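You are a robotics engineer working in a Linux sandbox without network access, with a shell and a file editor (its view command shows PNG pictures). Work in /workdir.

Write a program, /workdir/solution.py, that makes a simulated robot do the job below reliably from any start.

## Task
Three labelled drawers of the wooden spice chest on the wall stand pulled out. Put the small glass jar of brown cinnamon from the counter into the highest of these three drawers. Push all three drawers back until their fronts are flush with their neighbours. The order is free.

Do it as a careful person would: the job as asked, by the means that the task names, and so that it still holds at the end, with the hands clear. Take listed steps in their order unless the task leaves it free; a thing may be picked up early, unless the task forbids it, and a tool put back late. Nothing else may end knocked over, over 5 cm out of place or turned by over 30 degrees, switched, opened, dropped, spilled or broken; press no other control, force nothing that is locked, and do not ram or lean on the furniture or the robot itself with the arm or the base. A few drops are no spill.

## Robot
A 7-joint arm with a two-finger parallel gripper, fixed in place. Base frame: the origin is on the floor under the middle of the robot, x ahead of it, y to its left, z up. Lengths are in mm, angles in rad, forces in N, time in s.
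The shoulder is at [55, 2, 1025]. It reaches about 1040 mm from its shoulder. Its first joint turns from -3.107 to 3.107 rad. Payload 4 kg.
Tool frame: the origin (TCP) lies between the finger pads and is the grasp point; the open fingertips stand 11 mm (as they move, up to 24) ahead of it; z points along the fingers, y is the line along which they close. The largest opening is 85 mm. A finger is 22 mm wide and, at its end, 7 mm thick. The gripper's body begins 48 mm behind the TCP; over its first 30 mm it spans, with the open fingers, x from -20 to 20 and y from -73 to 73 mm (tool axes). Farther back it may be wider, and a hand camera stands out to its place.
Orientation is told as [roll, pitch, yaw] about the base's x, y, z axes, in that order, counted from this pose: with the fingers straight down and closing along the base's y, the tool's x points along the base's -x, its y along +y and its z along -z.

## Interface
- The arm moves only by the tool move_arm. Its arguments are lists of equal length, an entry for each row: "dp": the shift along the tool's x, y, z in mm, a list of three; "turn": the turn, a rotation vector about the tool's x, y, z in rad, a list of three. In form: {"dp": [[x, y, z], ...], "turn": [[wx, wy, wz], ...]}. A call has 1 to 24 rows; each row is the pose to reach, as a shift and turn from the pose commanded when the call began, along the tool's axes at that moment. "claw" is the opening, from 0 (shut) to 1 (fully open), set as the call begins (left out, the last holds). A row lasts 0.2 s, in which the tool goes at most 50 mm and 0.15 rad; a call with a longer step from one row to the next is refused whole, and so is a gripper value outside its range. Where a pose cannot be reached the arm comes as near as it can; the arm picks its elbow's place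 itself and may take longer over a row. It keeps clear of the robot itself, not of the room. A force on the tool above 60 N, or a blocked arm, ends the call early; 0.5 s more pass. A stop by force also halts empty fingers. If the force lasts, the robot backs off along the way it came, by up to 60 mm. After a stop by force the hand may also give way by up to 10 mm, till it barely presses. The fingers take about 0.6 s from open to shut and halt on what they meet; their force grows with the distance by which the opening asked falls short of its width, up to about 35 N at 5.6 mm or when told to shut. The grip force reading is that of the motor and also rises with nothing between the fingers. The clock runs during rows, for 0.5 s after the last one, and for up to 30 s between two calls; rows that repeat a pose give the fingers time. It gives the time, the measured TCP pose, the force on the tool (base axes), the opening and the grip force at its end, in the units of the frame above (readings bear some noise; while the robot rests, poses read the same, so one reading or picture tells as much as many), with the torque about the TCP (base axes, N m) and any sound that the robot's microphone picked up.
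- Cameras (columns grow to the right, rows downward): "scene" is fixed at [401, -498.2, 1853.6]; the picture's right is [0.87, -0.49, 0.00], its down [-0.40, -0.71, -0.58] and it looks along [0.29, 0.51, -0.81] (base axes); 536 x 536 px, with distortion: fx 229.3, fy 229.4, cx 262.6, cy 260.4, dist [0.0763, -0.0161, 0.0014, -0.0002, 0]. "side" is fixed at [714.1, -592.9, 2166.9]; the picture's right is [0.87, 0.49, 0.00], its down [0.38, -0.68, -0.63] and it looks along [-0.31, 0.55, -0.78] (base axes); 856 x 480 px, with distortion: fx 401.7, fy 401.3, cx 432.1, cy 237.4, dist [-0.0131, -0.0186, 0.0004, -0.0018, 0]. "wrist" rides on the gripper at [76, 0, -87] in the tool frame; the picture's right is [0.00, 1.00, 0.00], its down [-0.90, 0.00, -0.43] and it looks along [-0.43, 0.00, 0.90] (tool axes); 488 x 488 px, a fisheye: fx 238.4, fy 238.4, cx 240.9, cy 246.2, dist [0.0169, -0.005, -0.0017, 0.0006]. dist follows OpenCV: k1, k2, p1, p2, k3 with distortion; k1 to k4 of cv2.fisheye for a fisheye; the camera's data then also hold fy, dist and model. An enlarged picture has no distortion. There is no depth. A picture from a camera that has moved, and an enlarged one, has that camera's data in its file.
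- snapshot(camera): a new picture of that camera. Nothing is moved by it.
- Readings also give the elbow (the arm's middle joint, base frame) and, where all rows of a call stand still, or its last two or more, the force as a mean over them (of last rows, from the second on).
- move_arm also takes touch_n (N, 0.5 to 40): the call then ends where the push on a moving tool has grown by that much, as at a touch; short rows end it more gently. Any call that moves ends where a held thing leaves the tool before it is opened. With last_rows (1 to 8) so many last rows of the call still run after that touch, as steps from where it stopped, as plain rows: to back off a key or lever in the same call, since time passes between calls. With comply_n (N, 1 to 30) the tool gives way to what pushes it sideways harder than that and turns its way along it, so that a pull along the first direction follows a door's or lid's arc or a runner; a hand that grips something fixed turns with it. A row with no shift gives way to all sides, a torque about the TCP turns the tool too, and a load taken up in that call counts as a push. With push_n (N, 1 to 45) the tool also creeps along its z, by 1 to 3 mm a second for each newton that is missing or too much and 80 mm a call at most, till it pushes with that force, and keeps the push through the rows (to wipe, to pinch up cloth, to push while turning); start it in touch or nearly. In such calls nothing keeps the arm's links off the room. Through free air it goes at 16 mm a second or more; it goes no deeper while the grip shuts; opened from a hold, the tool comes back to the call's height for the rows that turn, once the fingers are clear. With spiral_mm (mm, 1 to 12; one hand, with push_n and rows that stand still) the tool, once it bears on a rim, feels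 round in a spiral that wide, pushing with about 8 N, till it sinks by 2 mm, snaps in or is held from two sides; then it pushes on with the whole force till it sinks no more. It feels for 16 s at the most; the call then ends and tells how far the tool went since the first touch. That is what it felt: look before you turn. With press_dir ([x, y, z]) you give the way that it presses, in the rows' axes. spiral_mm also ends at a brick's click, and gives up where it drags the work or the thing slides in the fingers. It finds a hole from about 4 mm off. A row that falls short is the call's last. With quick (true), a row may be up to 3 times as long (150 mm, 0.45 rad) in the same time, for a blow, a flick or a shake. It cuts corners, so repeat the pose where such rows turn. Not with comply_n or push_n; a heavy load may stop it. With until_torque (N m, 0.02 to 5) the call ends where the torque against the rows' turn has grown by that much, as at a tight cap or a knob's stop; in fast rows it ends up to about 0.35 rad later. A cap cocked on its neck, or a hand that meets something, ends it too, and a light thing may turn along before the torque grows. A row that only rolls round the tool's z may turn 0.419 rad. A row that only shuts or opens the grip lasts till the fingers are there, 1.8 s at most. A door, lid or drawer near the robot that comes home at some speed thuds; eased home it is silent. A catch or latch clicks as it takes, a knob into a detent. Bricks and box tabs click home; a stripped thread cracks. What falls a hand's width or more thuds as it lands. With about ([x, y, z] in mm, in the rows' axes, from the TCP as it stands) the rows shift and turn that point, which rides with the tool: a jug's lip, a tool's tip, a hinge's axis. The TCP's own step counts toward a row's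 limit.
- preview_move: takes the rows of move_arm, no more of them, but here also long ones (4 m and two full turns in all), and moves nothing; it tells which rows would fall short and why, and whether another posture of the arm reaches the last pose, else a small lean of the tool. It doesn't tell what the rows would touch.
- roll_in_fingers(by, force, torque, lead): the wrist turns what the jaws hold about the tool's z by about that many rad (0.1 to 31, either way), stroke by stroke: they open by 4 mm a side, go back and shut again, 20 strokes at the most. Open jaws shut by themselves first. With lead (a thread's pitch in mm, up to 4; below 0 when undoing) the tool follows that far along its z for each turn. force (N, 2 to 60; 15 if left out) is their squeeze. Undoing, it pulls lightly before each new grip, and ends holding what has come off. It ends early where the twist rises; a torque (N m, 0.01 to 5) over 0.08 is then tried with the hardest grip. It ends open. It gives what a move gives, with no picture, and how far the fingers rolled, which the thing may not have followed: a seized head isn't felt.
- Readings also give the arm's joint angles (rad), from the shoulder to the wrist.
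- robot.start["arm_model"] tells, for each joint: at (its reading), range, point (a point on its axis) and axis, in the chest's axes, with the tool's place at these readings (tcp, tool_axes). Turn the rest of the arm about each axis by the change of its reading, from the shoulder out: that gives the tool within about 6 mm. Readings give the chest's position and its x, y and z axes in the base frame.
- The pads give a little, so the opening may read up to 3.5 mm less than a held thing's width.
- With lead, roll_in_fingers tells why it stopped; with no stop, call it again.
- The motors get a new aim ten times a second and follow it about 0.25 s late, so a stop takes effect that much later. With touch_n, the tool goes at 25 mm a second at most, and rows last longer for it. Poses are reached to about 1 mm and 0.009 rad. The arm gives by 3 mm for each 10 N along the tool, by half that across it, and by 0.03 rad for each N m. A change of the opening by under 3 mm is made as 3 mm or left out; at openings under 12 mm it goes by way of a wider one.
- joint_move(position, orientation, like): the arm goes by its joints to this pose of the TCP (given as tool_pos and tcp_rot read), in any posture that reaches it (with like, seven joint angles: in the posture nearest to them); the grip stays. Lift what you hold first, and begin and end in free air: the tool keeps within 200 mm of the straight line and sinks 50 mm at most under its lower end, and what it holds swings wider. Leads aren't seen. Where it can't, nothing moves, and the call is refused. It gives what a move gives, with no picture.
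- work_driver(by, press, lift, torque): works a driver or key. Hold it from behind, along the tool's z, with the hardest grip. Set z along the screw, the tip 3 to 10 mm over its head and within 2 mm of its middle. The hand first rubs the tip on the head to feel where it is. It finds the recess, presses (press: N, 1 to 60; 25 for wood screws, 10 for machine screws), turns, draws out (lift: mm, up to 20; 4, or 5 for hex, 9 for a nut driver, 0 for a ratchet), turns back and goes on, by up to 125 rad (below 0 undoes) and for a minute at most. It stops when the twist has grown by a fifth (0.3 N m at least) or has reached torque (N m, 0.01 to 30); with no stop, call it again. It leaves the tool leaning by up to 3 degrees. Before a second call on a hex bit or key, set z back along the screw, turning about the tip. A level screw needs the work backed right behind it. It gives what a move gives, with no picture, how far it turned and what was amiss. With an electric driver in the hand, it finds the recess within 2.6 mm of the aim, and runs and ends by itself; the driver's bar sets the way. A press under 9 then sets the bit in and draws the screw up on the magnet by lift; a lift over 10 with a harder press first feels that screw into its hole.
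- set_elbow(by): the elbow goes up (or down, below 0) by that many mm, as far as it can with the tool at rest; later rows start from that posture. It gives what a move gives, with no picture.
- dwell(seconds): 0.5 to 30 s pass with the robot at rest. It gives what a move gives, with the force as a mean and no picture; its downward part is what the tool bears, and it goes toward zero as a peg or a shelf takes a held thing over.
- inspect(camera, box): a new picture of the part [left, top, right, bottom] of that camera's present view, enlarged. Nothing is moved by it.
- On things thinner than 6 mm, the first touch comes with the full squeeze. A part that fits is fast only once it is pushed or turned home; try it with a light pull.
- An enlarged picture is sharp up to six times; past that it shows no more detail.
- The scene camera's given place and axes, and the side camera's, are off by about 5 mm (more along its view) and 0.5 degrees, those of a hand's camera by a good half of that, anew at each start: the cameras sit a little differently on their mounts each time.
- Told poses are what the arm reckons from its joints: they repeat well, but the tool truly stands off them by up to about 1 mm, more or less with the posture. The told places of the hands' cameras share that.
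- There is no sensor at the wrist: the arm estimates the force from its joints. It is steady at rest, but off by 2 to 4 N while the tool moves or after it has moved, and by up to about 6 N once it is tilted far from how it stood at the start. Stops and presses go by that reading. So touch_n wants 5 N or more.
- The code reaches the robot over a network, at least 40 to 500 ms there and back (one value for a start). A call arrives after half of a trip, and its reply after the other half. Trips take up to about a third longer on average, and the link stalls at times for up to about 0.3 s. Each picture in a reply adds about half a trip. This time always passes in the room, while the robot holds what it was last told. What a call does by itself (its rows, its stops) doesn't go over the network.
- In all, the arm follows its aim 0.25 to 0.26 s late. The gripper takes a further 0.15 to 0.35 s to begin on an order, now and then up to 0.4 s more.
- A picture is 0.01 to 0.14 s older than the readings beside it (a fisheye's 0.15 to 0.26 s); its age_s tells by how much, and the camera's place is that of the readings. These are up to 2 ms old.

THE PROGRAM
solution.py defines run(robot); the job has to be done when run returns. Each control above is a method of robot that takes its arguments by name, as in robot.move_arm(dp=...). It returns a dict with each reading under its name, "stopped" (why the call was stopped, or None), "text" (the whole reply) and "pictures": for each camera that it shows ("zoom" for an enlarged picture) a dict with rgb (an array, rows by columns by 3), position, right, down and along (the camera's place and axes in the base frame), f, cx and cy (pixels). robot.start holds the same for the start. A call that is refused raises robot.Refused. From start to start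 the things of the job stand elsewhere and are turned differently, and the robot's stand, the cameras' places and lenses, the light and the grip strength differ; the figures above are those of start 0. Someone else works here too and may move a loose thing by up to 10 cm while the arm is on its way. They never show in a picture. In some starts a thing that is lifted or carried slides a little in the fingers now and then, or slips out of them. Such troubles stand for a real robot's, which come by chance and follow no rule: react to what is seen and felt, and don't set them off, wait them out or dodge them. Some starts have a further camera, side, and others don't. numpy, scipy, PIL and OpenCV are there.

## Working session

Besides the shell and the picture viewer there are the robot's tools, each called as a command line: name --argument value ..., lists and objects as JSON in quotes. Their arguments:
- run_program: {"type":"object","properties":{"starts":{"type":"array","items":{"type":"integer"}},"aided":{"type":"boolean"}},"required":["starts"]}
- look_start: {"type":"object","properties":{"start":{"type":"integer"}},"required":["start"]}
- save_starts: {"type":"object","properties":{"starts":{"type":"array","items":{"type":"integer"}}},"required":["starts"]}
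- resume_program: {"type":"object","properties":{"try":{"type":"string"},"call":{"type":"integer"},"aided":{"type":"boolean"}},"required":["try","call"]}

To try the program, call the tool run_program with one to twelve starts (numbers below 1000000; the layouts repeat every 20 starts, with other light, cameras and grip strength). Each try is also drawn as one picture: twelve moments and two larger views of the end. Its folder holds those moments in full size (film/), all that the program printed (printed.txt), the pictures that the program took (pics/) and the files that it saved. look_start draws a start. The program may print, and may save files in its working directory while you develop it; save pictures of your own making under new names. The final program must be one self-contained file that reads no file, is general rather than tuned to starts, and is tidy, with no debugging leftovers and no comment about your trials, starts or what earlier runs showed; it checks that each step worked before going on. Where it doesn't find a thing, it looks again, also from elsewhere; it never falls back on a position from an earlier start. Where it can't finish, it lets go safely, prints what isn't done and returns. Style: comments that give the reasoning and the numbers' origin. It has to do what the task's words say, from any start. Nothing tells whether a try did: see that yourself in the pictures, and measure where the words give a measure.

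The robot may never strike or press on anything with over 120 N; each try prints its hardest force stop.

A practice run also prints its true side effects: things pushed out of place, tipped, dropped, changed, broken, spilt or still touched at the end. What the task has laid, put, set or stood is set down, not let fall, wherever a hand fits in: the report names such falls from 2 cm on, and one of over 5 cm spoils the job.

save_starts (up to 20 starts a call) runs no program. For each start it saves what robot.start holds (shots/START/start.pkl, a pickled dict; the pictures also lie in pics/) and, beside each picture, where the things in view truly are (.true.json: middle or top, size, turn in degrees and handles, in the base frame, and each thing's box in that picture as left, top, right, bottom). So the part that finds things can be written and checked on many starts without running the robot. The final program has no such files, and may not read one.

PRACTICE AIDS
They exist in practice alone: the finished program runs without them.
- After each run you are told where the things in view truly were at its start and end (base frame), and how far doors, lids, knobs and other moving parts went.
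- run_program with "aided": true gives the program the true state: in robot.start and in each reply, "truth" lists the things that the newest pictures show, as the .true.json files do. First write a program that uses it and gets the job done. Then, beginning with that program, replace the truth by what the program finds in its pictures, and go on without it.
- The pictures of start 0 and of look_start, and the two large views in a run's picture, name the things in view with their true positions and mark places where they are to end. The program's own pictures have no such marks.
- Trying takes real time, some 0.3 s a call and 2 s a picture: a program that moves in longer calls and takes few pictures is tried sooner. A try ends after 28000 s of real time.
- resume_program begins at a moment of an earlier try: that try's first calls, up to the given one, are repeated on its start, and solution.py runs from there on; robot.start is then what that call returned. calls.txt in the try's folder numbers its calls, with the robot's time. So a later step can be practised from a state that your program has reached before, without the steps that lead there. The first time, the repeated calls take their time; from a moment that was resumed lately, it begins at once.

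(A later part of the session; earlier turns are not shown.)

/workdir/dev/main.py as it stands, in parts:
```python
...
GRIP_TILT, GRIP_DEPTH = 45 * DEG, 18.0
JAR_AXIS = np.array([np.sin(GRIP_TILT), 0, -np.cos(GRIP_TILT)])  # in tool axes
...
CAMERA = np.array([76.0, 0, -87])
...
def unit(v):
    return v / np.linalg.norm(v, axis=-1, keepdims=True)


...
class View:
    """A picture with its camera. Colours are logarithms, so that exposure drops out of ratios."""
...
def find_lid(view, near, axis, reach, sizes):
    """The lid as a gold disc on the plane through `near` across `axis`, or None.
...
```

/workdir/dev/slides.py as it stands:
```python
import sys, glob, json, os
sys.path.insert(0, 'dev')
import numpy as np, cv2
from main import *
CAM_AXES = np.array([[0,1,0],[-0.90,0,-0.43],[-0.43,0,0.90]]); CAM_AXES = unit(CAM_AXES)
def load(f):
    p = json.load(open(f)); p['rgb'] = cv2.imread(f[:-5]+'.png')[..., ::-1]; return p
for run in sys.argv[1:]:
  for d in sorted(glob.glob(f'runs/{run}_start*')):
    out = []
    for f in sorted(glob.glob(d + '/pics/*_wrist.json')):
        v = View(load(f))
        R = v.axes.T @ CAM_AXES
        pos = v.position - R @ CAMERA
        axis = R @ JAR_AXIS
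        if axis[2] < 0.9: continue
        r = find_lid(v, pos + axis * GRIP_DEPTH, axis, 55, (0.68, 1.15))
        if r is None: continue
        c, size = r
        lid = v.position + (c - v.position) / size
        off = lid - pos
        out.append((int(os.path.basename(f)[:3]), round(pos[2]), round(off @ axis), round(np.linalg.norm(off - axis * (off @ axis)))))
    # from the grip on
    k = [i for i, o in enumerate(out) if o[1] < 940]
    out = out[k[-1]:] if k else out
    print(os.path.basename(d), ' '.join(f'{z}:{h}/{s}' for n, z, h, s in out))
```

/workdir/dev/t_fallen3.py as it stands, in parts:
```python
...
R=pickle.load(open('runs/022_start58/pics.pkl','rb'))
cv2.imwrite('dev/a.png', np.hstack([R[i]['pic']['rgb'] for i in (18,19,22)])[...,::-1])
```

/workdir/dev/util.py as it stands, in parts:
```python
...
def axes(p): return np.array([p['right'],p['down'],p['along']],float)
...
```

run_program --starts '[410,411,412,413,414,415,416,417,418,419]' --aided false

```text
start 410: the program ran to its end; ended at 147 s after 89 calls; force stops 0; side effects: none; picture: runs/024_start410/film.png
truly, at the start (base frame, mm): cinnamon jar middle [167.0, -612.0, 909.0], turned -21.0 degrees; cinnamon drawer middle [661.0, 125.0, 1290.0], slid to 120.0 (shut 0.0, open 125.0); sugar drawer middle [701.0, -175.0, 1182.0], slid to 80.0 (shut 0.0, open 125.0); walnut drawer middle [681.0, -25.0, 1074.0], slid to 100.0 (shut 0.0, open 125.0); walnut middle [686.0, -40.0, 1062.0], turned -88.0 degrees; walnut middle [687.0, 16.0, 1062.0], turned -103.0 degrees; sugar cube middle [704.0, -153.0, 1161.0], turned -84.0 degrees; walnut middle [737.0, 12.0, 1062.0], turned -99.0 degrees; sugar cube middle [733.0, -152.0, 1161.0], turned -70.0 degrees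; sage drawer middle [781.0, -25.0, 1182.0], slid to 0.0 (shut 0.0, open 125.0); bay leaf drawer middle [781.0, -175.0, 1074.0], slid to 0.0 (shut 0.0, open 125.0); aniseed drawer middle [781.0, -25.0, 1290.0], slid to 0.0 (shut 0.0, open 125.0); linden drawer middle [781.0, 125.0, 1182.0], slid to 0.0 (shut 0.0, open 125.0); garlic drawer middle [781.0, 125.0, 1074.0], slid to 0.0 (shut 0.0, open 125.0)
truly, at the end (base frame, mm): cinnamon jar middle [801.0, 124.0, 1305.0], turned 65.0 degrees; cinnamon drawer middle [781.0, 125.0, 1290.0], slid to -0.0 (shut 0.0, open 125.0); sugar drawer middle [781.0, -175.0, 1182.0], slid to -0.0 (shut 0.0, open 125.0); walnut drawer middle [781.0, -25.0, 1074.0], slid to -0.0 (shut 0.0, open 125.0); mahlab drawer middle [781.0, -175.0, 1290.0], slid to 0.0 (shut 0.0, open 125.0); aniseed drawer middle [781.0, -25.0, 1290.0], slid to 0.0 (shut 0.0, open 125.0); sage drawer middle [781.0, -25.0, 1182.0], slid to 0.0 (shut 0.0, open 125.0); sugar cube middle [784.0, -153.0, 1161.0], turned -84.0 degrees; sugar cube middle [813.0, -152.0, 1161.0], turned -70.0 degrees; bay leaf drawer middle [781.0, -175.0, 1074.0], slid to 0.0 (shut 0.0, open 125.0); soap drawer middle [781.0, -325.0, 1290.0], slid to 0.0 (shut 0.0, open 125.0); walnut middle [786.0, -40.0, 1062.0], turned -88.0 degrees; tea drawer middle [781.0, -325.0, 1182.0], slid to -0.0 (shut 0.0, open 125.0); linden drawer middle [781.0, 125.0, 1182.0], slid to 0.0 (shut 0.0, open 125.0); olive oil soap middle [810.0, -304.0, 1279.0], turned -90.0 degrees; walnut middle [787.0, 16.0, 1062.0], turned -103.0 degrees
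truly, parts that move: cinnamon drawer slides from 0 (shut) to 125 (open) mm: 120 at the start, -0 to 120.1 on the way, -0 at the end; sugar drawer slides from 0 (shut) to 125 (open) mm: 80 at the start, -0 to 80 on the way, -0 at the end; walnut drawer slides from 0 (shut) to 125 (open) mm: 100 at the start, -0 to 100 on the way, -0 at the end; sage drawer slides from 0 (shut) to 125 (open) mm: 0 at the start, 0 to 0 on the way, 0 at the end; bay leaf drawer slides from 0 (shut) to 125 (open) mm: 0 at the start, 0 to 0 on the way, 0 at the end; aniseed drawer slides from 0 (shut) to 125 (open) mm: 0 at the start, 0 to 0 on the way, 0 at the end; linden drawer slides from 0 (shut) to 125 (open) mm: 0 at the start, 0 to 0 on the way, 0 at the end; garlic drawer slides from 0 (shut) to 125 (open) mm: 0 at the start, 0 to 0 on the way, 0 at the end
The jar stands in the highest drawer, and the three drawers are flush.

start 411: the program ran to its end; ended at 181 s after 84 calls; force stops 0; side effects: none; picture: runs/024_start411/film.png
truly, at the start (base frame, mm): cinnamon jar middle [26.0, -469.0, 909.0], turned 126.0 degrees; cinnamon drawer middle [711.0, 175.0, 1290.0], slid to 120.0 (shut 0.0, open 125.0); sugar drawer middle [751.0, -125.0, 1182.0], slid to 80.0 (shut 0.0, open 125.0); walnut drawer middle [731.0, 25.0, 1074.0], slid to 100.0 (shut 0.0, open 125.0); walnut middle [736.0, 10.0, 1062.0], turned -88.0 degrees; walnut middle [737.0, 66.0, 1062.0], turned -103.0 degrees; sugar cube middle [786.0, -74.0, 1161.0], turned -73.0 degrees; sugar cube middle [783.0, -102.0, 1161.0], turned -70.0 degrees; walnut middle [787.0, 62.0, 1062.0], turned -99.0 degrees
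truly, at the end (base frame, mm): cinnamon jar middle [851.0, 175.0, 1305.0], turned -74.0 degrees; cinnamon drawer middle [831.0, 175.0, 1290.0], slid to -0.0 (shut 0.0, open 125.0); sugar drawer middle [831.0, -125.0, 1182.0], slid to -0.0 (shut 0.0, open 125.0); walnut drawer middle [831.0, 25.0, 1074.0], slid to -0.0 (shut 0.0, open 125.0); mahlab drawer middle [831.0, -125.0, 1290.0], slid to 0.0 (shut 0.0, open 125.0); aniseed drawer middle [831.0, 25.0, 1290.0], slid to 0.0 (shut 0.0, open 125.0); sage drawer middle [831.0, 25.0, 1182.0], slid to 0.0 (shut 0.0, open 125.0); sugar cube middle [863.0, -102.0, 1161.0], turned -70.0 degrees; sugar cube middle [866.0, -74.0, 1161.0], turned -73.0 degrees; bay leaf drawer middle [831.0, -125.0, 1074.0], slid to 0.0 (shut 0.0, open 125.0); soap drawer middle [831.0, -275.0, 1290.0], slid to 0.0 (shut 0.0, open 125.0); walnut middle [836.0, 10.0, 1062.0], turned -88.0 degrees; tea drawer middle [831.0, -275.0, 1182.0], slid to -0.0 (shut 0.0, open 125.0); linden drawer middle [831.0, 175.0, 1182.0], slid to 0.0 (shut 0.0, open 125.0); olive oil soap middle [860.0, -254.0, 1279.0], turned -90.0 degrees; walnut middle [837.0, 66.0, 1062.0], turned -103.0 degrees
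truly, parts that move: cinnamon drawer slides from 0 (shut) to 125 (open) mm: 120 at the start, -0 to 120 on the way, -0 at the end; sugar drawer slides from 0 (shut) to 125 (open) mm: 80 at the start, -0 to 80 on the way, -0 at the end; walnut drawer slides from 0 (shut) to 125 (open) mm: 100 at the start, -0 to 100 on the way, -0 at the end; linden drawer slides from 0 (shut) to 125 (open) mm: 0 at the start, 0 to 0 on the way, 0 at the end; garlic drawer slides from 0 (shut) to 125 (open) mm: 0 at the start, 0 to 0 on the way, 0 at the end; sage drawer slides from 0 (shut) to 125 (open) mm: 0 at the start, 0 to 0 on the way, 0 at the end; aniseed drawer slides from 0 (shut) to 125 (open) mm: 0 at the start, 0 to 0 on the way, 0 at the end; mahlab drawer slides from 0 (shut) to 125 (open) mm: 0 at the start, 0 to 0 on the way, 0 at the end
The jar stands in the highest drawer, and the three drawers are flush.

start 412: the program ran to its end; ended at 158 s after 86 calls; force stops 0; side effects: none; picture: runs/024_start412/film.png
truly, at the start (base frame, mm): cinnamon jar middle [544.0, -395.0, 909.0], turned -40.0 degrees; cinnamon drawer middle [379.0, 556.0, 1290.0], slid to 120.0 (shut 0.0, open 125.0); sugar drawer middle [619.0, 372.0, 1182.0], slid to 80.0 (shut 0.0, open 125.0); walnut drawer middle [499.0, 464.0, 1074.0], slid to 100.0 (shut 0.0, open 125.0); sugar cube middle [606.0, 390.0, 1161.0], turned -39.0 degrees; walnut middle [513.0, 457.0, 1062.0], turned -43.0 degrees
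truly, at the end (base frame, mm): cinnamon jar middle [480.0, 657.0, 1305.0], turned 45.0 degrees; cinnamon drawer middle [464.0, 641.0, 1290.0], slid to -0.0 (shut 0.0, open 125.0); sugar drawer middle [676.0, 428.0, 1182.0], slid to -0.0 (shut 0.0, open 125.0); walnut drawer middle [570.0, 534.0, 1074.0], slid to 0.0 (shut 0.0, open 125.0); mahlab drawer middle [676.0, 428.0, 1290.0], slid to 0.0 (shut 0.0, open 125.0); aniseed drawer middle [570.0, 534.0, 1290.0], slid to 0.0 (shut 0.0, open 125.0); sage drawer middle [570.0, 534.0, 1182.0], slid to 0.0 (shut 0.0, open 125.0); bay leaf drawer middle [676.0, 428.0, 1074.0], slid to 0.0 (shut 0.0, open 125.0); soap drawer middle [782.0, 322.0, 1290.0], slid to 0.0 (shut 0.0, open 125.0); walnut middle [584.0, 528.0, 1062.0], turned -43.0 degrees; tea drawer middle [782.0, 322.0, 1182.0], slid to -0.0 (shut 0.0, open 125.0); linden drawer middle [464.0, 641.0, 1182.0], slid to 0.0 (shut 0.0, open 125.0)
truly, parts that move: cinnamon drawer slides from 0 (shut) to 125 (open) mm: 120 at the start, -0 to 120 on the way, -0 at the end; sugar drawer slides from 0 (shut) to 125 (open) mm: 80 at the start, -0 to 80 on the way, -0 at the end; walnut drawer slides from 0 (shut) to 125 (open) mm: 100 at the start, -0 to 100 on the way, 0 at the end; mahlab drawer slides from 0 (shut) to 125 (open) mm: 0 at the start, 0 to 0 on the way, 0 at the end; aniseed drawer slides from 0 (shut) to 125 (open) mm: 0 at the start, 0 to 0 on the way, 0 at the end; sage drawer slides from 0 (shut) to 125 (open) mm: 0 at the start, 0 to 0 on the way, 0 at the end; soap drawer slides from 0 (shut) to 125 (open) mm: 0 at the start, 0 to 0 on the way, 0 at the end; tea drawer slides from 0 (shut) to 125 (open) mm: -0 at the start, -0 to -0 on the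 way, -0 at the end
The jar stands in the highest drawer, and the three drawers are flush.

start 413: the program ran to its end; ended at 164 s after 84 calls; force stops 0; side effects: none; picture: runs/024_start413/film.png
truly, at the start (base frame, mm): cinnamon jar middle [462.0, -565.0, 909.0], turned 78.0 degrees; cinnamon drawer middle [711.0, 75.0, 1290.0], slid to 120.0 (shut 0.0, open 125.0); sugar drawer middle [751.0, -225.0, 1182.0], slid to 80.0 (shut 0.0, open 125.0); walnut drawer middle [731.0, -75.0, 1074.0], slid to 100.0 (shut 0.0, open 125.0); walnut middle [736.0, -90.0, 1062.0], turned -88.0 degrees; walnut middle [737.0, -34.0, 1062.0], turned -103.0 degrees; sugar cube middle [756.0, -172.0, 1161.0], turned -102.0 degrees; walnut middle [788.0, -89.0, 1062.0], turned -107.0 degrees; sage drawer middle [831.0, -75.0, 1182.0], slid to 0.0 (shut 0.0, open 125.0); bay leaf drawer middle [831.0, -225.0, 1074.0], slid to 0.0 (shut 0.0, open 125.0); aniseed drawer middle [831.0, -75.0, 1290.0], slid to 0.0 (shut 0.0, open 125.0); linden drawer middle [831.0, 75.0, 1182.0], slid to 0.0 (shut 0.0, open 125.0); garlic drawer middle [831.0, 75.0, 1074.0], slid to 0.0 (shut 0.0, open 125.0); mahlab drawer middle [831.0, -225.0, 1290.0], slid to 0.0 (shut 0.0, open 125.0)
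truly, at the end (base frame, mm): cinnamon jar middle [852.0, 74.0, 1305.0], turned 134.0 degrees; cinnamon drawer middle [831.0, 75.0, 1290.0], slid to -0.0 (shut 0.0, open 125.0); sugar drawer middle [831.0, -225.0, 1182.0], slid to -0.0 (shut 0.0, open 125.0); walnut drawer middle [831.0, -75.0, 1074.0], slid to -0.0 (shut 0.0, open 125.0); mahlab drawer middle [831.0, -225.0, 1290.0], slid to 0.0 (shut 0.0, open 125.0); aniseed drawer middle [831.0, -75.0, 1290.0], slid to 0.0 (shut 0.0, open 125.0); sage drawer middle [831.0, -75.0, 1182.0], slid to 0.0 (shut 0.0, open 125.0); sugar cube middle [836.0, -172.0, 1161.0], turned -102.0 degrees; bay leaf drawer middle [831.0, -225.0, 1074.0], slid to 0.0 (shut 0.0, open 125.0)
truly, parts that move: cinnamon drawer slides from 0 (shut) to 125 (open) mm: 120 at the start, -0 to 120 on the way, -0 at the end; sugar drawer slides from 0 (shut) to 125 (open) mm: 80 at the start, -0 to 80 on the way, -0 at the end; walnut drawer slides from 0 (shut) to 125 (open) mm: 100 at the start, -0 to 100 on the way, -0 at the end; sage drawer slides from 0 (shut) to 125 (open) mm: 0 at the start, 0 to 0 on the way, 0 at the end; bay leaf drawer slides from 0 (shut) to 125 (open) mm: 0 at the start, 0 to 0 on the way, 0 at the end; aniseed drawer slides from 0 (shut) to 125 (open) mm: 0 at the start, 0 to 0 on the way, 0 at the end; linden drawer slides from 0 (shut) to 125 (open) mm: 0 at the start, 0 to 0 on the way, 0 at the end; garlic drawer slides from 0 (shut) to 125 (open) mm: 0 at the start, 0 to 0 on the way, 0 at the end
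The jar stands in the highest drawer, and the three drawers are flush.

start 414: the program ran to its end; ended at 144 s after 89 calls; force stops 0; side effects: none; picture: runs/024_start414/film.png
truly, at the start (base frame, mm): cinnamon jar middle [57.0, -612.0, 909.0], turned -43.0 degrees; cinnamon drawer middle [661.0, 225.0, 1290.0], slid to 120.0 (shut 0.0, open 125.0); sugar drawer middle [701.0, -75.0, 1182.0], slid to 80.0 (shut 0.0, open 125.0); walnut drawer middle [681.0, 75.0, 1074.0], slid to 100.0 (shut 0.0, open 125.0); walnut middle [686.0, 60.0, 1062.0], turned -88.0 degrees; sugar cube middle [704.0, -53.0, 1161.0], turned -84.0 degrees; walnut middle [737.0, 112.0, 1062.0], turned -99.0 degrees; bay leaf drawer middle [781.0, -75.0, 1074.0], slid to 0.0 (shut 0.0, open 125.0); sage drawer middle [781.0, 75.0, 1182.0], slid to 0.0 (shut 0.0, open 125.0); mahlab drawer middle [781.0, -75.0, 1290.0], slid to 0.0 (shut 0.0, open 125.0); aniseed drawer middle [781.0, 75.0, 1290.0], slid to 0.0 (shut 0.0, open 125.0)
truly, at the end (base frame, mm): cinnamon jar middle [807.0, 224.0, 1305.0], turned 39.0 degrees; cinnamon drawer middle [781.0, 225.0, 1290.0], slid to -0.0 (shut 0.0, open 125.0); sugar drawer middle [781.0, -75.0, 1182.0], slid to -0.0 (shut 0.0, open 125.0); walnut drawer middle [781.0, 75.0, 1074.0], slid to -0.0 (shut 0.0, open 125.0); aniseed drawer middle [781.0, 75.0, 1290.0], slid to 0.0 (shut 0.0, open 125.0); mahlab drawer middle [781.0, -75.0, 1290.0], slid to 0.0 (shut 0.0, open 125.0); sage drawer middle [781.0, 75.0, 1182.0], slid to 0.0 (shut 0.0, open 125.0); sugar cube middle [784.0, -53.0, 1161.0], turned -84.0 degrees; bay leaf drawer middle [781.0, -75.0, 1074.0], slid to 0.0 (shut 0.0, open 125.0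); soap drawer middle [781.0, -225.0, 1290.0], slid to 0.0 (shut 0.0, open 125.0); walnut middle [786.0, 60.0, 1062.0], turned -88.0 degrees; linden drawer middle [781.0, 225.0, 1182.0], slid to 0.0 (shut 0.0, open 125.0); tea drawer middle [781.0, -225.0, 1182.0], slid to -0.0 (shut 0.0, open 125.0); olive oil soap middle [810.0, -204.0, 1279.0], turned -90.0 degrees
truly, parts that move: cinnamon drawer slides from 0 (shut) to 125 (open) mm: 120 at the start, -0 to 120 on the way, -0 at the end; sugar drawer slides from 0 (shut) to 125 (open) mm: 80 at the start, -0 to 80 on the way, -0 at the end; walnut drawer slides from 0 (shut) to 125 (open) mm: 100 at the start, -0 to 100 on the way, -0 at the end; bay leaf drawer slides from 0 (shut) to 125 (open) mm: 0 at the start, 0 to 0 on the way, 0 at the end; sage drawer slides from 0 (shut) to 125 (open) mm: 0 at the start, 0 to 0 on the way, 0 at the end; mahlab drawer slides from 0 (shut) to 125 (open) mm: 0 at the start, 0 to 0 on the way, 0 at the end; aniseed drawer slides from 0 (shut) to 125 (open) mm: 0 at the start, 0 to 0 on the way, 0 at the end; tea drawer slides from 0 (shut) to 125 (open) mm: -0 at the start, -0 to -0 on the way, -0 at the end
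The jar stands in the highest drawer, and the three drawers are flush.

start 415: the program ran to its end; ended at 167 s after 111 calls; force stops 0; side effects: none; picture: runs/024_start415/film.png
truly, at the start (base frame, mm): cinnamon jar middle [91.0, -563.0, 909.0], turned -7.0 degrees; cinnamon drawer middle [661.0, 125.0, 1290.0], slid to 120.0 (shut 0.0, open 125.0); sugar drawer middle [701.0, -175.0, 1182.0], slid to 80.0 (shut 0.0, open 125.0); walnut drawer middle [681.0, -25.0, 1074.0], slid to 100.0 (shut 0.0, open 125.0); walnut middle [686.0, -40.0, 1062.0], turned -88.0 degrees; walnut middle [687.0, 16.0, 1062.0], turned -103.0 degrees; sugar cube middle [736.0, -124.0, 1161.0], turned -73.0 degrees; walnut middle [737.0, 12.0, 1062.0], turned -99.0 degrees; sugar cube middle [733.0, -152.0, 1161.0], turned -70.0 degrees; sage drawer middle [781.0, -25.0, 1182.0], slid to 0.0 (shut 0.0, open 125.0); bay leaf drawer middle [781.0, -175.0, 1074.0], slid to 0.0 (shut 0.0, open 125.0); aniseed drawer middle [781.0, -25.0, 1290.0], slid to 0.0 (shut 0.0, open 125.0); linden drawer middle [781.0, 125.0, 1182.0], slid to 0.0 (shut 0.0, open 125.0); garlic drawer middle [781.0, 125.0, 1074.0], slid to 0.0 (shut 0.0, open 125.0)
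truly, at the end (base frame, mm): cinnamon jar middle [812.0, 127.0, 1305.0], turned 72.0 degrees; cinnamon drawer middle [781.0, 125.0, 1290.0], slid to -0.0 (shut 0.0, open 125.0); sugar drawer middle [781.0, -175.0, 1182.0], slid to -0.0 (shut 0.0, open 125.0); walnut drawer middle [781.0, -25.0, 1074.0], slid to -0.0 (shut 0.0, open 125.0); aniseed drawer middle [781.0, -25.0, 1290.0], slid to 0.0 (shut 0.0, open 125.0); mahlab drawer middle [781.0, -175.0, 1290.0], slid to 0.0 (shut 0.0, open 125.0); sage drawer middle [781.0, -25.0, 1182.0], slid to 0.0 (shut 0.0, open 125.0); sugar cube middle [813.0, -152.0, 1161.0], turned -70.0 degrees; sugar cube middle [816.0, -124.0, 1161.0], turned -73.0 degrees; bay leaf drawer middle [781.0, -175.0, 1074.0], slid to 0.0 (shut 0.0, open 125.0); soap drawer middle [781.0, -325.0, 1290.0], slid to 0.0 (shut 0.0, open 125.0); walnut middle [786.0, -40.0, 1062.0], turned -88.0 degrees; linden drawer middle [781.0, 125.0, 1182.0], slid to 0.0 (shut 0.0, open 125.0); tea drawer middle [781.0, -325.0, 1182.0], slid to -0.0 (shut 0.0, open 125.0); olive oil soap middle [810.0, -304.0, 1279.0], turned -90.0 degrees; walnut middle [787.0, 16.0, 1062.0], turned -103.0 degrees
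truly, parts that move: cinnamon drawer slides from 0 (shut) to 125 (open) mm: 120 at the start, -0 to 120 on the way, -0 at the end; sugar drawer slides from 0 (shut) to 125 (open) mm: 80 at the start, -0 to 80 on the way, -0 at the end; walnut drawer slides from 0 (shut) to 125 (open) mm: 100 at the start, -0 to 100 on the way, -0 at the end; sage drawer slides from 0 (shut) to 125 (open) mm: 0 at the start, 0 to 0 on the way, 0 at the end; bay leaf drawer slides from 0 (shut) to 125 (open) mm: 0 at the start, 0 to 0 on the way, 0 at the end; aniseed drawer slides from 0 (shut) to 125 (open) mm: 0 at the start, 0 to 0 on the way, 0 at the end; linden drawer slides from 0 (shut) to 125 (open) mm: 0 at the start, 0 to 0 on the way, 0 at the end; garlic drawer slides from 0 (shut) to 125 (open) mm: 0 at the start, 0 to 0 on the way, 0 at the end
The jar stands in the highest drawer, and the three drawers are flush.

start 416: the program ran to its end; ended at 170 s after 108 calls; force stops 0; side effects: none; picture: runs/024_start416/film.png
truly, at the start (base frame, mm): cinnamon jar middle [17.0, -700.0, 909.0], turned -69.0 degrees; cinnamon drawer middle [511.0, 75.0, 1290.0], slid to 120.0 (shut 0.0, open 125.0); sugar drawer middle [551.0, -225.0, 1182.0], slid to 80.0 (shut 0.0, open 125.0); walnut drawer middle [531.0, -75.0, 1074.0], slid to 100.0 (shut 0.0, open 125.0); linden drawer middle [631.0, 75.0, 1182.0], slid to 0.0 (shut 0.0, open 125.0); garlic drawer middle [631.0, 75.0, 1074.0], slid to 0.0 (shut 0.0, open 125.0); walnut middle [537.0, -34.0, 1062.0], turned -103.0 degrees; walnut middle [587.0, -38.0, 1062.0], turned -99.0 degrees; walnut middle [536.0, -90.0, 1062.0], turned -88.0 degrees; walnut middle [588.0, -89.0, 1062.0],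 turned -107.0 degrees; sage drawer middle [631.0, -75.0, 1182.0], slid to 0.0 (shut 0.0, open 125.0)
truly, at the end (base frame, mm): cinnamon jar middle [651.0, 74.0, 1305.0], turned 30.0 degrees; cinnamon drawer middle [631.0, 75.0, 1290.0], slid to -0.0 (shut 0.0, open 125.0); sugar drawer middle [631.0, -225.0, 1182.0], slid to -0.0 (shut 0.0, open 125.0); walnut drawer middle [631.0, -75.0, 1074.0], slid to -0.0 (shut 0.0, open 125.0); mahlab drawer middle [631.0, -225.0, 1290.0], slid to 0.0 (shut 0.0, open 125.0); aniseed drawer middle [631.0, -75.0, 1290.0], slid to 0.0 (shut 0.0, open 125.0); sage drawer middle [631.0, -75.0, 1182.0], slid to 0.0 (shut 0.0, open 125.0); sugar cube middle [636.0, -172.0, 1161.0], turned -102.0 degrees; sugar cube middle [634.0, -203.0, 1161.0], turned -84.0 degrees; soap drawer middle [631.0, -375.0, 1290.0], slid to 0.0 (shut 0.0, open 125.0); sugar cube middle [666.0, -174.0, 1161.0], turned -73.0 degrees
truly, parts that move: cinnamon drawer slides from 0 (shut) to 125 (open) mm: 120 at the start, -0 to 120 on the way, -0 at the end; sugar drawer slides from 0 (shut) to 125 (open) mm: 80 at the start, -0 to 80 on the way, -0 at the end; walnut drawer slides from 0 (shut) to 125 (open) mm: 100 at the start, -0 to 100 on the way, -0 at the end; linden drawer slides from 0 (shut) to 125 (open) mm: 0 at the start, 0 to 0 on the way, 0 at the end; garlic drawer slides from 0 (shut) to 125 (open) mm: 0 at the start, 0 to 0 on the way, 0 at the end; sage drawer slides from 0 (shut) to 125 (open) mm: 0 at the start, 0 to 0 on the way, 0 at the end; aniseed drawer slides from 0 (shut) to 125 (open) mm: 0 at the start, 0 to 0 on the way, 0 at the end; mahlab drawer slides from 0 (shut) to 125 (open) mm: 0 at the start, 0 to 0 on the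 way, 0 at the end
The jar stands in the highest drawer, and the three drawers are flush.

start 417: the program ran to its end; ended at 149 s after 94 calls; force stops 0; side effects: none; picture: runs/024_start417/film.png
truly, at the start (base frame, mm): cinnamon jar middle [68.0, -648.0, 909.0], turned 112.0 degrees; cinnamon drawer middle [661.0, 25.0, 1290.0], slid to 120.0 (shut 0.0, open 125.0); sugar drawer middle [701.0, -275.0, 1182.0], slid to 80.0 (shut 0.0, open 125.0); walnut drawer middle [681.0, -125.0, 1074.0], slid to 100.0 (shut 0.0, open 125.0); walnut middle [687.0, -84.0, 1062.0], turned -103.0 degrees; linden drawer middle [781.0, 25.0, 1182.0], slid to 0.0 (shut 0.0, open 125.0); garlic drawer middle [781.0, 25.0, 1074.0], slid to 0.0 (shut 0.0, open 125.0); walnut middle [686.0, -140.0, 1062.0], turned -88.0 degrees; walnut middle [737.0, -88.0, 1062.0], turned -99.0 degrees; walnut middle [738.0, -139.0, 1062.0], turned -107.0 degrees; sage drawer middle [781.0, -125.0, 1182.0], slid to 0.0 (shut 0.0, open 125.0); sugar cube middle [706.0, -222.0, 1161.0], turned -102.0 degrees; aniseed drawer middle [781.0, -125.0, 1290.0], slid to 0.0 (shut 0.0, open 125.0); sugar cube middle [704.0, -253.0, 1161.0], turned -84.0 degrees; sugar cube middle [733.0, -252.0, 1161.0], turned -70.0 degrees
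truly, at the end (base frame, mm): cinnamon jar middle [802.0, 26.0, 1305.0], turned -159.0 degrees; cinnamon drawer middle [781.0, 25.0, 1290.0], slid to -0.0 (shut 0.0, open 125.0); sugar drawer middle [781.0, -275.0, 1182.0], slid to -0.0 (shut 0.0, open 125.0); walnut drawer middle [781.0, -125.0, 1074.0], slid to -0.0 (shut 0.0, open 125.0); sugar cube middle [784.0, -253.0, 1161.0], turned -84.0 degrees; sugar cube middle [786.0, -222.0, 1161.0], turned -102.0 degrees; mahlab drawer middle [781.0, -275.0, 1290.0], slid to 0.0 (shut 0.0, open 125.0); bay leaf drawer middle [781.0, -275.0, 1074.0], slid to 0.0 (shut 0.0, open 125.0); tea drawer middle [781.0, -425.0, 1182.0], slid to -0.0 (shut 0.0, open 125.0); sage drawer middle [781.0, -125.0, 1182.0], slid to 0.0 (shut 0.0, open 125.0); sugar cube middle [813.0, -252.0, 1161.0], turned -70.0 degrees; soap drawer middle [781.0, -425.0, 1290.0], slid to 0.0 (shut 0.0, open 125.0); aniseed drawer middle [781.0, -125.0, 1290.0], slid to 0.0 (shut 0.0, open 125.0); clove drawer middle [781.0, -425.0, 1074.0], slid to 0.0 (shut 0.0, open 125.0); walnut middle [786.0, -140.0, 1062.0], turned -88.0 degrees
truly, parts that move: cinnamon drawer slides from 0 (shut) to 125 (open) mm: 120 at the start, -0 to 120 on the way, -0 at the end; sugar drawer slides from 0 (shut) to 125 (open) mm: 80 at the start, -0 to 80 on the way, -0 at the end; walnut drawer slides from 0 (shut) to 125 (open) mm: 100 at the start, -0 to 100 on the way, -0 at the end; linden drawer slides from 0 (shut) to 125 (open) mm: 0 at the start, 0 to 0 on the way, 0 at the end; garlic drawer slides from 0 (shut) to 125 (open) mm: 0 at the start, 0 to 0 on the way, 0 at the end; sage drawer slides from 0 (shut) to 125 (open) mm: 0 at the start, 0 to 0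 on the way, 0 at the end; aniseed drawer slides from 0 (shut) to 125 (open) mm: 0 at the start, 0 to 0 on the way, 0 at the end; bay leaf drawer slides from 0 (shut) to 125 (open) mm: 0 at the start, 0 to 0 on the way, 0 at the end
The jar stands in the highest drawer, and the three drawers are flush.

start 418: the program ran to its end; ended at 144 s after 86 calls; force stops 0; side effects: none; picture: runs/024_start418/film.png
truly, at the start (base frame, mm): cinnamon jar middle [182.0, -621.0, 909.0], turned -147.0 degrees; cinnamon drawer middle [511.0, 75.0, 1290.0], slid to 120.0 (shut 0.0, open 125.0); sugar drawer middle [551.0, -225.0, 1182.0], slid to 80.0 (shut 0.0, open 125.0); walnut drawer middle [531.0, -75.0, 1074.0], slid to 100.0 (shut 0.0, open 125.0); linden drawer middle [631.0, 75.0, 1182.0], slid to 0.0 (shut 0.0, open 125.0); garlic drawer middle [631.0, 75.0, 1074.0], slid to 0.0 (shut 0.0, open 125.0); walnut middle [537.0, -34.0, 1062.0], turned -103.0 degrees; walnut middle [587.0, -38.0, 1062.0], turned -99.0 degrees; walnut middle [536.0, -90.0, 1062.0], turned -88.0 degrees; walnut middle [588.0, -89.0, 1062.0], turned -107.0 degrees; sage drawer middle [631.0, -75.0, 1182.0], slid to 0.0 (shut 0.0, open 125.0)
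truly, at the end (base frame, mm): cinnamon jar middle [649.0, 72.0, 1305.0], turned -69.0 degrees; cinnamon drawer middle [631.0, 75.0, 1290.0], slid to -0.0 (shut 0.0, open 125.0); sugar drawer middle [631.0, -225.0, 1182.0], slid to -0.0 (shut 0.0, open 125.0); walnut drawer middle [631.0, -75.0, 1074.0], slid to -0.0 (shut 0.0, open 125.0); mahlab drawer middle [631.0, -225.0, 1290.0], slid to 0.0 (shut 0.0, open 125.0); aniseed drawer middle [631.0, -75.0, 1290.0], slid to 0.0 (shut 0.0, open 125.0); sage drawer middle [631.0, -75.0, 1182.0], slid to 0.0 (shut 0.0, open 125.0); sugar cube middle [636.0, -172.0, 1161.0], turned -102.0 degrees; sugar cube middle [634.0, -203.0, 1161.0], turned -84.0 degrees; soap drawer middle [631.0, -375.0, 1290.0], slid to 0.0 (shut 0.0, open 125.0); sugar cube middle [663.0, -202.0, 1161.0], turned -70.0 degrees; sugar cube middle [666.0, -174.0, 1161.0], turned -73.0 degrees
truly, parts that move: cinnamon drawer slides from 0 (shut) to 125 (open) mm: 120 at the start, -0 to 120 on the way, -0 at the end; sugar drawer slides from 0 (shut) to 125 (open) mm: 80 at the start, -0 to 80 on the way, -0 at the end; walnut drawer slides from 0 (shut) to 125 (open) mm: 100 at the start, -0 to 100 on the way, -0 at the end; linden drawer slides from 0 (shut) to 125 (open) mm: 0 at the start, 0 to 0 on the way, 0 at the end; garlic drawer slides from 0 (shut) to 125 (open) mm: 0 at the start, 0 to 0 on the way, 0 at the end; sage drawer slides from 0 (shut) to 125 (open) mm: 0 at the start, 0 to 0 on the way, 0 at the end; aniseed drawer slides from 0 (shut) to 125 (open) mm: 0 at the start, 0 to 0 on the way, 0 at the end; mahlab drawer slides from 0 (shut) to 125 (open) mm: 0 at the start, 0 to 0 on the way, 0 at the end
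The jar stands in the highest drawer, and the three drawers are flush.

start 419: the program ran to its end; ended at 211 s after 118 calls; force stops 0; side effects: none; picture: runs/024_start419/film.png
truly, at the start (base frame, mm): cinnamon jar middle [50.0, -600.0, 909.0], turned 166.0 degrees; cinnamon drawer middle [611.0, 175.0, 1290.0], slid to 120.0 (shut 0.0, open 125.0); sugar drawer middle [651.0, -125.0, 1182.0], slid to 80.0 (shut 0.0, open 125.0); walnut drawer middle [631.0, 25.0, 1074.0], slid to 100.0 (shut 0.0, open 125.0); walnut middle [636.0, 10.0, 1062.0], turned -88.0 degrees; sugar cube middle [654.0, -103.0, 1161.0], turned -84.0 degrees; walnut middle [688.0, 11.0, 1062.0], turned -107.0 degrees; sage drawer middle [731.0, 25.0, 1182.0], slid to 0.0 (shut 0.0, open 125.0); bay leaf drawer middle [731.0, -125.0, 1074.0], slid to 0.0 (shut 0.0, open 125.0); aniseed drawer middle [731.0, 25.0, 1290.0], slid to 0.0 (shut 0.0, open 125.0); mahlab drawer middle [731.0, -125.0, 1290.0], slid to 0.0 (shut 0.0, open 125.0); linden drawer middle [731.0, 175.0, 1182.0], slid to 0.0 (shut 0.0, open 125.0); garlic drawer middle [731.0, 175.0, 1074.0], slid to 0.0 (shut 0.0, open 125.0); tea drawer middle [731.0, -275.0, 1182.0], slid to -0.0 (shut 0.0, open 125.0); clove drawer middle [731.0, -275.0, 1074.0], slid to 0.0 (shut 0.0, open 125.0)
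truly, at the end (base frame, mm): cinnamon jar middle [752.0, 173.0, 1305.0], turned -108.0 degrees; cinnamon drawer middle [731.0, 175.0, 1290.0], slid to -0.0 (shut 0.0, open 125.0); sugar drawer middle [731.0, -125.0, 1182.0], slid to -0.0 (shut 0.0, open 125.0); walnut drawer middle [731.0, 25.0, 1074.0], slid to 0.0 (shut 0.0, open 125.0); mahlab drawer middle [731.0, -125.0, 1290.0], slid to 0.0 (shut 0.0, open 125.0); aniseed drawer middle [731.0, 25.0, 1290.0], slid to 0.0 (shut 0.0, open 125.0); sage drawer middle [731.0, 25.0, 1182.0], slid to 0.0 (shut 0.0, open 125.0); sugar cube middle [734.0, -103.0, 1161.0], turned -84.0 degrees; soap drawer middle [731.0, -275.0, 1290.0], slid to 0.0 (shut 0.0, open 125.0)
truly, parts that move: cinnamon drawer slides from 0 (shut) to 125 (open) mm: 120 at the start, -0 to 120 on the way, -0 at the end; sugar drawer slides from 0 (shut) to 125 (open) mm: 80 at the start, -0 to 80 on the way, -0 at the end; walnut drawer slides from 0 (shut) to 125 (open) mm: 100 at the start, -0 to 100 on the way, 0 at the end; sage drawer slides from 0 (shut) to 125 (open) mm: 0 at the start, 0 to 0 on the way, 0 at the end; bay leaf drawer slides from 0 (shut) to 125 (open) mm: 0 at the start, 0 to 0 on the way, 0 at the end; aniseed drawer slides from 0 (shut) to 125 (open) mm: 0 at the start, 0 to 0 on the way, 0 at the end; mahlab drawer slides from 0 (shut) to 125 (open) mm: 0 at the start, 0 to 0 on the way, 0 at the end; linden drawer slides from 0 (shut) to 125 (open) mm: 0 at the start, 0 to 0 on the way, 0 at the end
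The jar stands in the highest drawer, and the three drawers are flush.
```

```bash
cd /workdir && python dev/slides.py 023 024; python - <<'E'
import glob
for d in sorted(glob.glob('runs/02[34]_*')):
    c=''.join({'move_arm':'m','joint_move':'j','snapshot':'S','dwell':'d'}[l.split()[3]] for l in open(d+'/calls.txt') if l.strip())
    import re
    print(d[9:], re.sub('j+','j',c))
E
```

```text
023_start400 932:22/2 1000:21/2 1067:21/2 1133:23/3 1447:23/1 1351:24/2 1328:24/2
023_start401 933:20/5 1000:20/5 1068:20/5 1135:19/5 1449:21/5 1350:23/5 1330:23/5 1393:2/50
023_start402 933:19/4 1000:18/4 1067:18/4 1134:18/4 1447:18/4 1353:20/3 1329:20/4
023_start403 933:21/2 1000:21/2 1066:21/2 1134:21/2 1448:23/2 1350:25/2 1328:24/2 1392:5/47
023_start404 933:19/2 1000:18/2 1066:18/2 1134:18/2 1445:22/2 1348:21/2 1331:21/2 1331:21/2 1331:21/2 1314:-26/63
023_start405 933:15/0 1000:15/1 1067:14/1 1135:15/1 1447:17/0 1349:17/1 1329:18/1
023_start406 933:15/3 1000:14/3 1067:14/3 1134:14/3 1452:19/3 1355:21/4 1330:21/3
023_start407 934:19/4 1000:19/4 1067:18/4 1134:18/4 1448:20/4 1352:21/4 1329:21/4
023_start408 933:14/1 1000:14/1 1067:15/2 1134:14/1 1447:16/2 1350:17/2 1329:17/2
023_start409 934:18/2 1000:17/2 1067:17/2 1133:16/2 1448:15/3 1352:17/3 1333:17/3
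024_start410 934:20/3 1000:20/3 1067:19/3 1134:19/3 1449:21/3 1353:21/3 1330:22/3
024_start411 933:17/1 1000:17/1 1067:16/1 1134:17/1 1448:18/2 1352:20/2 1329:20/2
024_start412 933:22/1 1000:21/1 1067:21/1 1134:21/1 1448:22/1 1350:23/1 1332:23/1
024_start413 933:18/2 1000:18/2 1067:17/2 1134:18/2 1447:18/3 1351:19/3 1330:19/3
024_start414 933:25/5 1000:25/6 1067:25/6 1134:24/6 1448:19/10 1357:21/11 1337:20/11
024_start415 932:20/2 1000:20/2 1066:20/1 1134:20/1 1447:20/1 1351:15/4 1337:14/4
024_start416 933:12/1 999:12/1 1066:12/1 1134:12/1 1447:13/1 1350:14/1 1329:15/1
024_start417 933:12/4 1000:12/4 1068:11/4 1134:11/4 1447:14/4 1350:15/4 1329:15/4 1329:15/4 1329:15/4
024_start418 934:17/2 1001:17/2 1068:16/2 1135:16/2 1449:19/1 1351:21/2 1331:21/1
024_start419 932:15/4 999:15/4 1066:14/4 1133:14/4 1448:10/4 1354:11/4 1337:12/3 1335:12/4
start400 mjSjSjSmjSmmmmmSmjSmmmmSmjSjSmmSmSmSmmjSmmSmSmSmSmSmmSmSmSmSjSmmSmmSmmSmjSmmmmmSjS
start401 mmmjSjSmjSmmmmmSmjSmmmmSmjSjSmmSmSmSmSmSmmSmSmSmSjSmmSmmSmmSmjSmmmmmSjS
start402 mjmjSjSjSmjSmmmmSmjSmmmmSmjSjSmmSmSmSmSmSmmSmSmSmSjSmmmSmmSmmSmjSmmmmmSjS
start403 mmjSjSmjSmmmmSmjSmmmmSmjSjSmmSmSmSmSmSmmSmSmSmSjSmmSmmSmmSmjSmmmmmSjS
start404 mmjSjSmjSmmmmSmjSmmmmSmjSjSmmSmSmSmSmSmmSmSSmmSmmmjSmmSmSmSmmjSjSmmSmSmSmSmSmmSmSmSmSjSmmSmmSmSmSmmSmjSmmmmmSjS
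start405 mmjSjSmjSmmmmSmjSmmmmSmjSjSmmSmSmSmSmSmmSmSmSmSjSmmSmmSmmSmjSmmmmmSjS
start406 mjSjSmjSmmmmSmjSmmmmSmjSjSmmSmSmSmSmSmmSmSmSmSjSmmSmmSmmSmjSmmmmmSjS
start407 mjSjSjSmjSmmmmSmjSmmmmSmjSjSmmSmSmSmSmSmmSmSmSmSjSmmSmmSmmSmjSmmmmmSjS
start408 mmjSjSmjSmmmmSmjSmmmmSmjSjSmmSmSmSmSmSmmSmSmSmSjSmmSmmSmmSmjSmmmmmSjS
start409 mjSjSjSmjSmmmmSmjSmmmmSmjSjSmmSmSmSmSmSmmSmSSmmSmmmjSmmSmSmSmSmSmmSmSmSmSjSmmSmmSmmSmjSmmmmmSjS
start410 mjSjSjSmjSmmmmSmjSmmmmSmjSjSmmSmSmSmSmSmmSmSmSmSjSmmSmmSmmSmjSmmmmmSjS
start411 mjSjSmjSmmmmSmjSmmmmSmjSjSmmSmSmSmSmSmmSmSmSmSjSmmSmmSmmSmjSmmmmmSjS
start412 mjSjSmjSmmmmSmjSmmmmSmjSjSmmSmSmSmSmSmmSmSmSmSjSmmSmmSmmSmjSmmmmmSjS
start413 mjSjSmjSmmmmSmjSmmmmSmjSjSmmSmSmSmSmSmmSmSmSmSjSmmSmmSmmSmjSmmmmmSjS
start414 mjSjSjSmjSmmmmSmjSmmmmSmjSjSmmSmSmSmSmSmmSmSmSmSjSmmSmmSmmSmjSmmmmmSjS
start415 mjSjSjSmjSmmmmSmjSmmmmSmjSjSmmSmSmSmSmSmmSmSdmmjSmmSmSmSmSmSmmSmSmSmSjSmmSmSmmSmjSmmmmmSjS
start416 mjSjSmjSmmmmSmjSmmmmSmjSjSmmSmSmSmSmSmmSmmmjSmmSmSmSmSmSmmSmSmSmSjSmmSmmSmmSmmjSmmmmmSjS
start417 mmjSjSmjSmmmmSmjSmmmmSmjSjSmmSmSmSmSmSmmSmSmSmSjSmmSmmSmSmSmmSmjSmmmmmSjS
start418 mjSjSmjSmmmmSmjSmmmmSmjSjSmmSmSmSmSmSmmSmSmSmSjSmmSmmSmmSmjSmmmmmSjS
start419 mjSjSjSjSmjSmmmmSmjSmmmmSmjSjSmmSmSmSmSmSmmSmSSmmSmmmjSmmSmSmSmSmSmmSmSmSmSjSmmSmmSmSmmSmjSmmmmmSjS
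```

```bash
cd /workdir && python - <<'E'
import glob, sys, json, os
sys.path.insert(0,'dev')
import numpy as np, cv2
from main import *
CAM_AXES = unit(np.array([[0,1,0],[-0.90,0,-0.43],[-0.43,0,0.90]]))
rows=[]
for n in (404,409,415,416,419):
    d=glob.glob(f'runs/02[34]_start{n}')[0]
    fs=sorted(glob.glob(d+'/pics/*_wrist.json'))
    info=[]
    for f in fs:
        p=json.load(open(f)); p['rgb']=cv2.imread(f[:-5]+'.png')[...,::-1]; v=View(p)
        R=v.axes.T@CAM_AXES; pos=v.position-R@CAMERA; axis=R@JAR_AXIS
        r=find_lid(v,pos+axis*GRIP_DEPTH,axis,55,(0.68,1.15)) if axis[2]>0.9 else None
        h=None if r is None else round((v.position+(r[0]-v.position)/r[1]-pos)@axis)
        info.append((os.path.basename(f)[:3],pos.round().astype(int).tolist(),h,p['rgb']))
    k=next(i for i,x in enumerate(info) if x[1][2]<940)
    print(n,[(a,b,c) for a,b,c,_ in info[k+1:k+6]])
    c0=int(info[k+1][0]); L=open(d+'/calls.txt').read().split('\n'); print('   ',' | '.join(L[c0-2:c0+6]))
    row=[cv2.resize(x[3],(340,340)) for x in info[k+1:k+5]]
    for im,x in zip(row,info[k+1:k+5]): cv2.putText(im,f'{n} #{x[0]} z{x[1][2]}',(4,16),0,0.55,(0,255,0),2)
    rows.append(np.hstack(row))
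cv2.imwrite('dev/a.png',np.vstack(rows)[...,::-1])
E
```

```text
404 [('067', [35, -709, 933], 19), ('069', [35, -709, 1000], 12), ('070', [35, -709, 1000], 12), ('075', [35, -710, 940], 13), ('081', [35, -709, 1133], None)]
    66 100.4 s move_arm | 67 102.0 s move_arm | 68 102.1 s snapshot | 69 103.2 s move_arm | 70 103.3 s snapshot | 71 105.0 s move_arm | 72 105.1 s snapshot | 73 107.3 s move_arm
409 [('072', [55, -678, 934], 16), ('074', [55, -678, 1001], -19), ('075', [56, -678, 1001], -19), ('079', [56, -678, 967], -19), ('085', [55, -678, 1132], None)]
    71 118.9 s move_arm | 72 119.2 s snapshot | 73 121.1 s move_arm | 74 121.3 s snapshot | 75 123.3 s move_arm | 76 123.5 s snapshot | 77 125.6 s move_arm | 78 125.8 s snapshot
415 [('067', [91, -563, 933], 20), ('069', [91, -563, 1001], None), ('078', [91, -563, 1132], None), ('081', [93, -563, 1053], None), ('084', [92, -564, 1017], None)]
    66 100.3 s snapshot | 67 101.4 s move_arm | 68 101.5 s snapshot | 69 103.2 s move_arm | 70 103.3 s snapshot | 71 105.1 s move_arm | 72 105.2 s snapshot | 73 107.1 s move_arm
416 [('066', [19, -699, 933], 11), ('075', [19, -699, 1133], None), ('078', [16, -699, 1053], None), ('080', [17, -700, 1017], None), ('083', [15, -699, 991], None)]
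    65 100.3 s move_arm | 66 100.4 s snapshot | 67 102.3 s move_arm | 68 102.5 s snapshot | 69 104.4 s move_arm | 70 104.6 s snapshot | 71 105.6 s move_arm | 72 107.5 s move_arm
419 [('072', [48, -602, 933], 15), ('075', [48, -601, 1000], -21), ('076', [48, -601, 1000], -22), ('079', [48, -602, 967], -22), ('086', [49, -601, 1132], None)]
    71 126.5 s snapshot | 72 128.6 s move_arm | 73 129.0 s snapshot | 74 131.0 s move_arm | 75 131.3 s snapshot | 76 133.4 s move_arm | 77 133.7 s snapshot | 78 135.1 s move_arm
```

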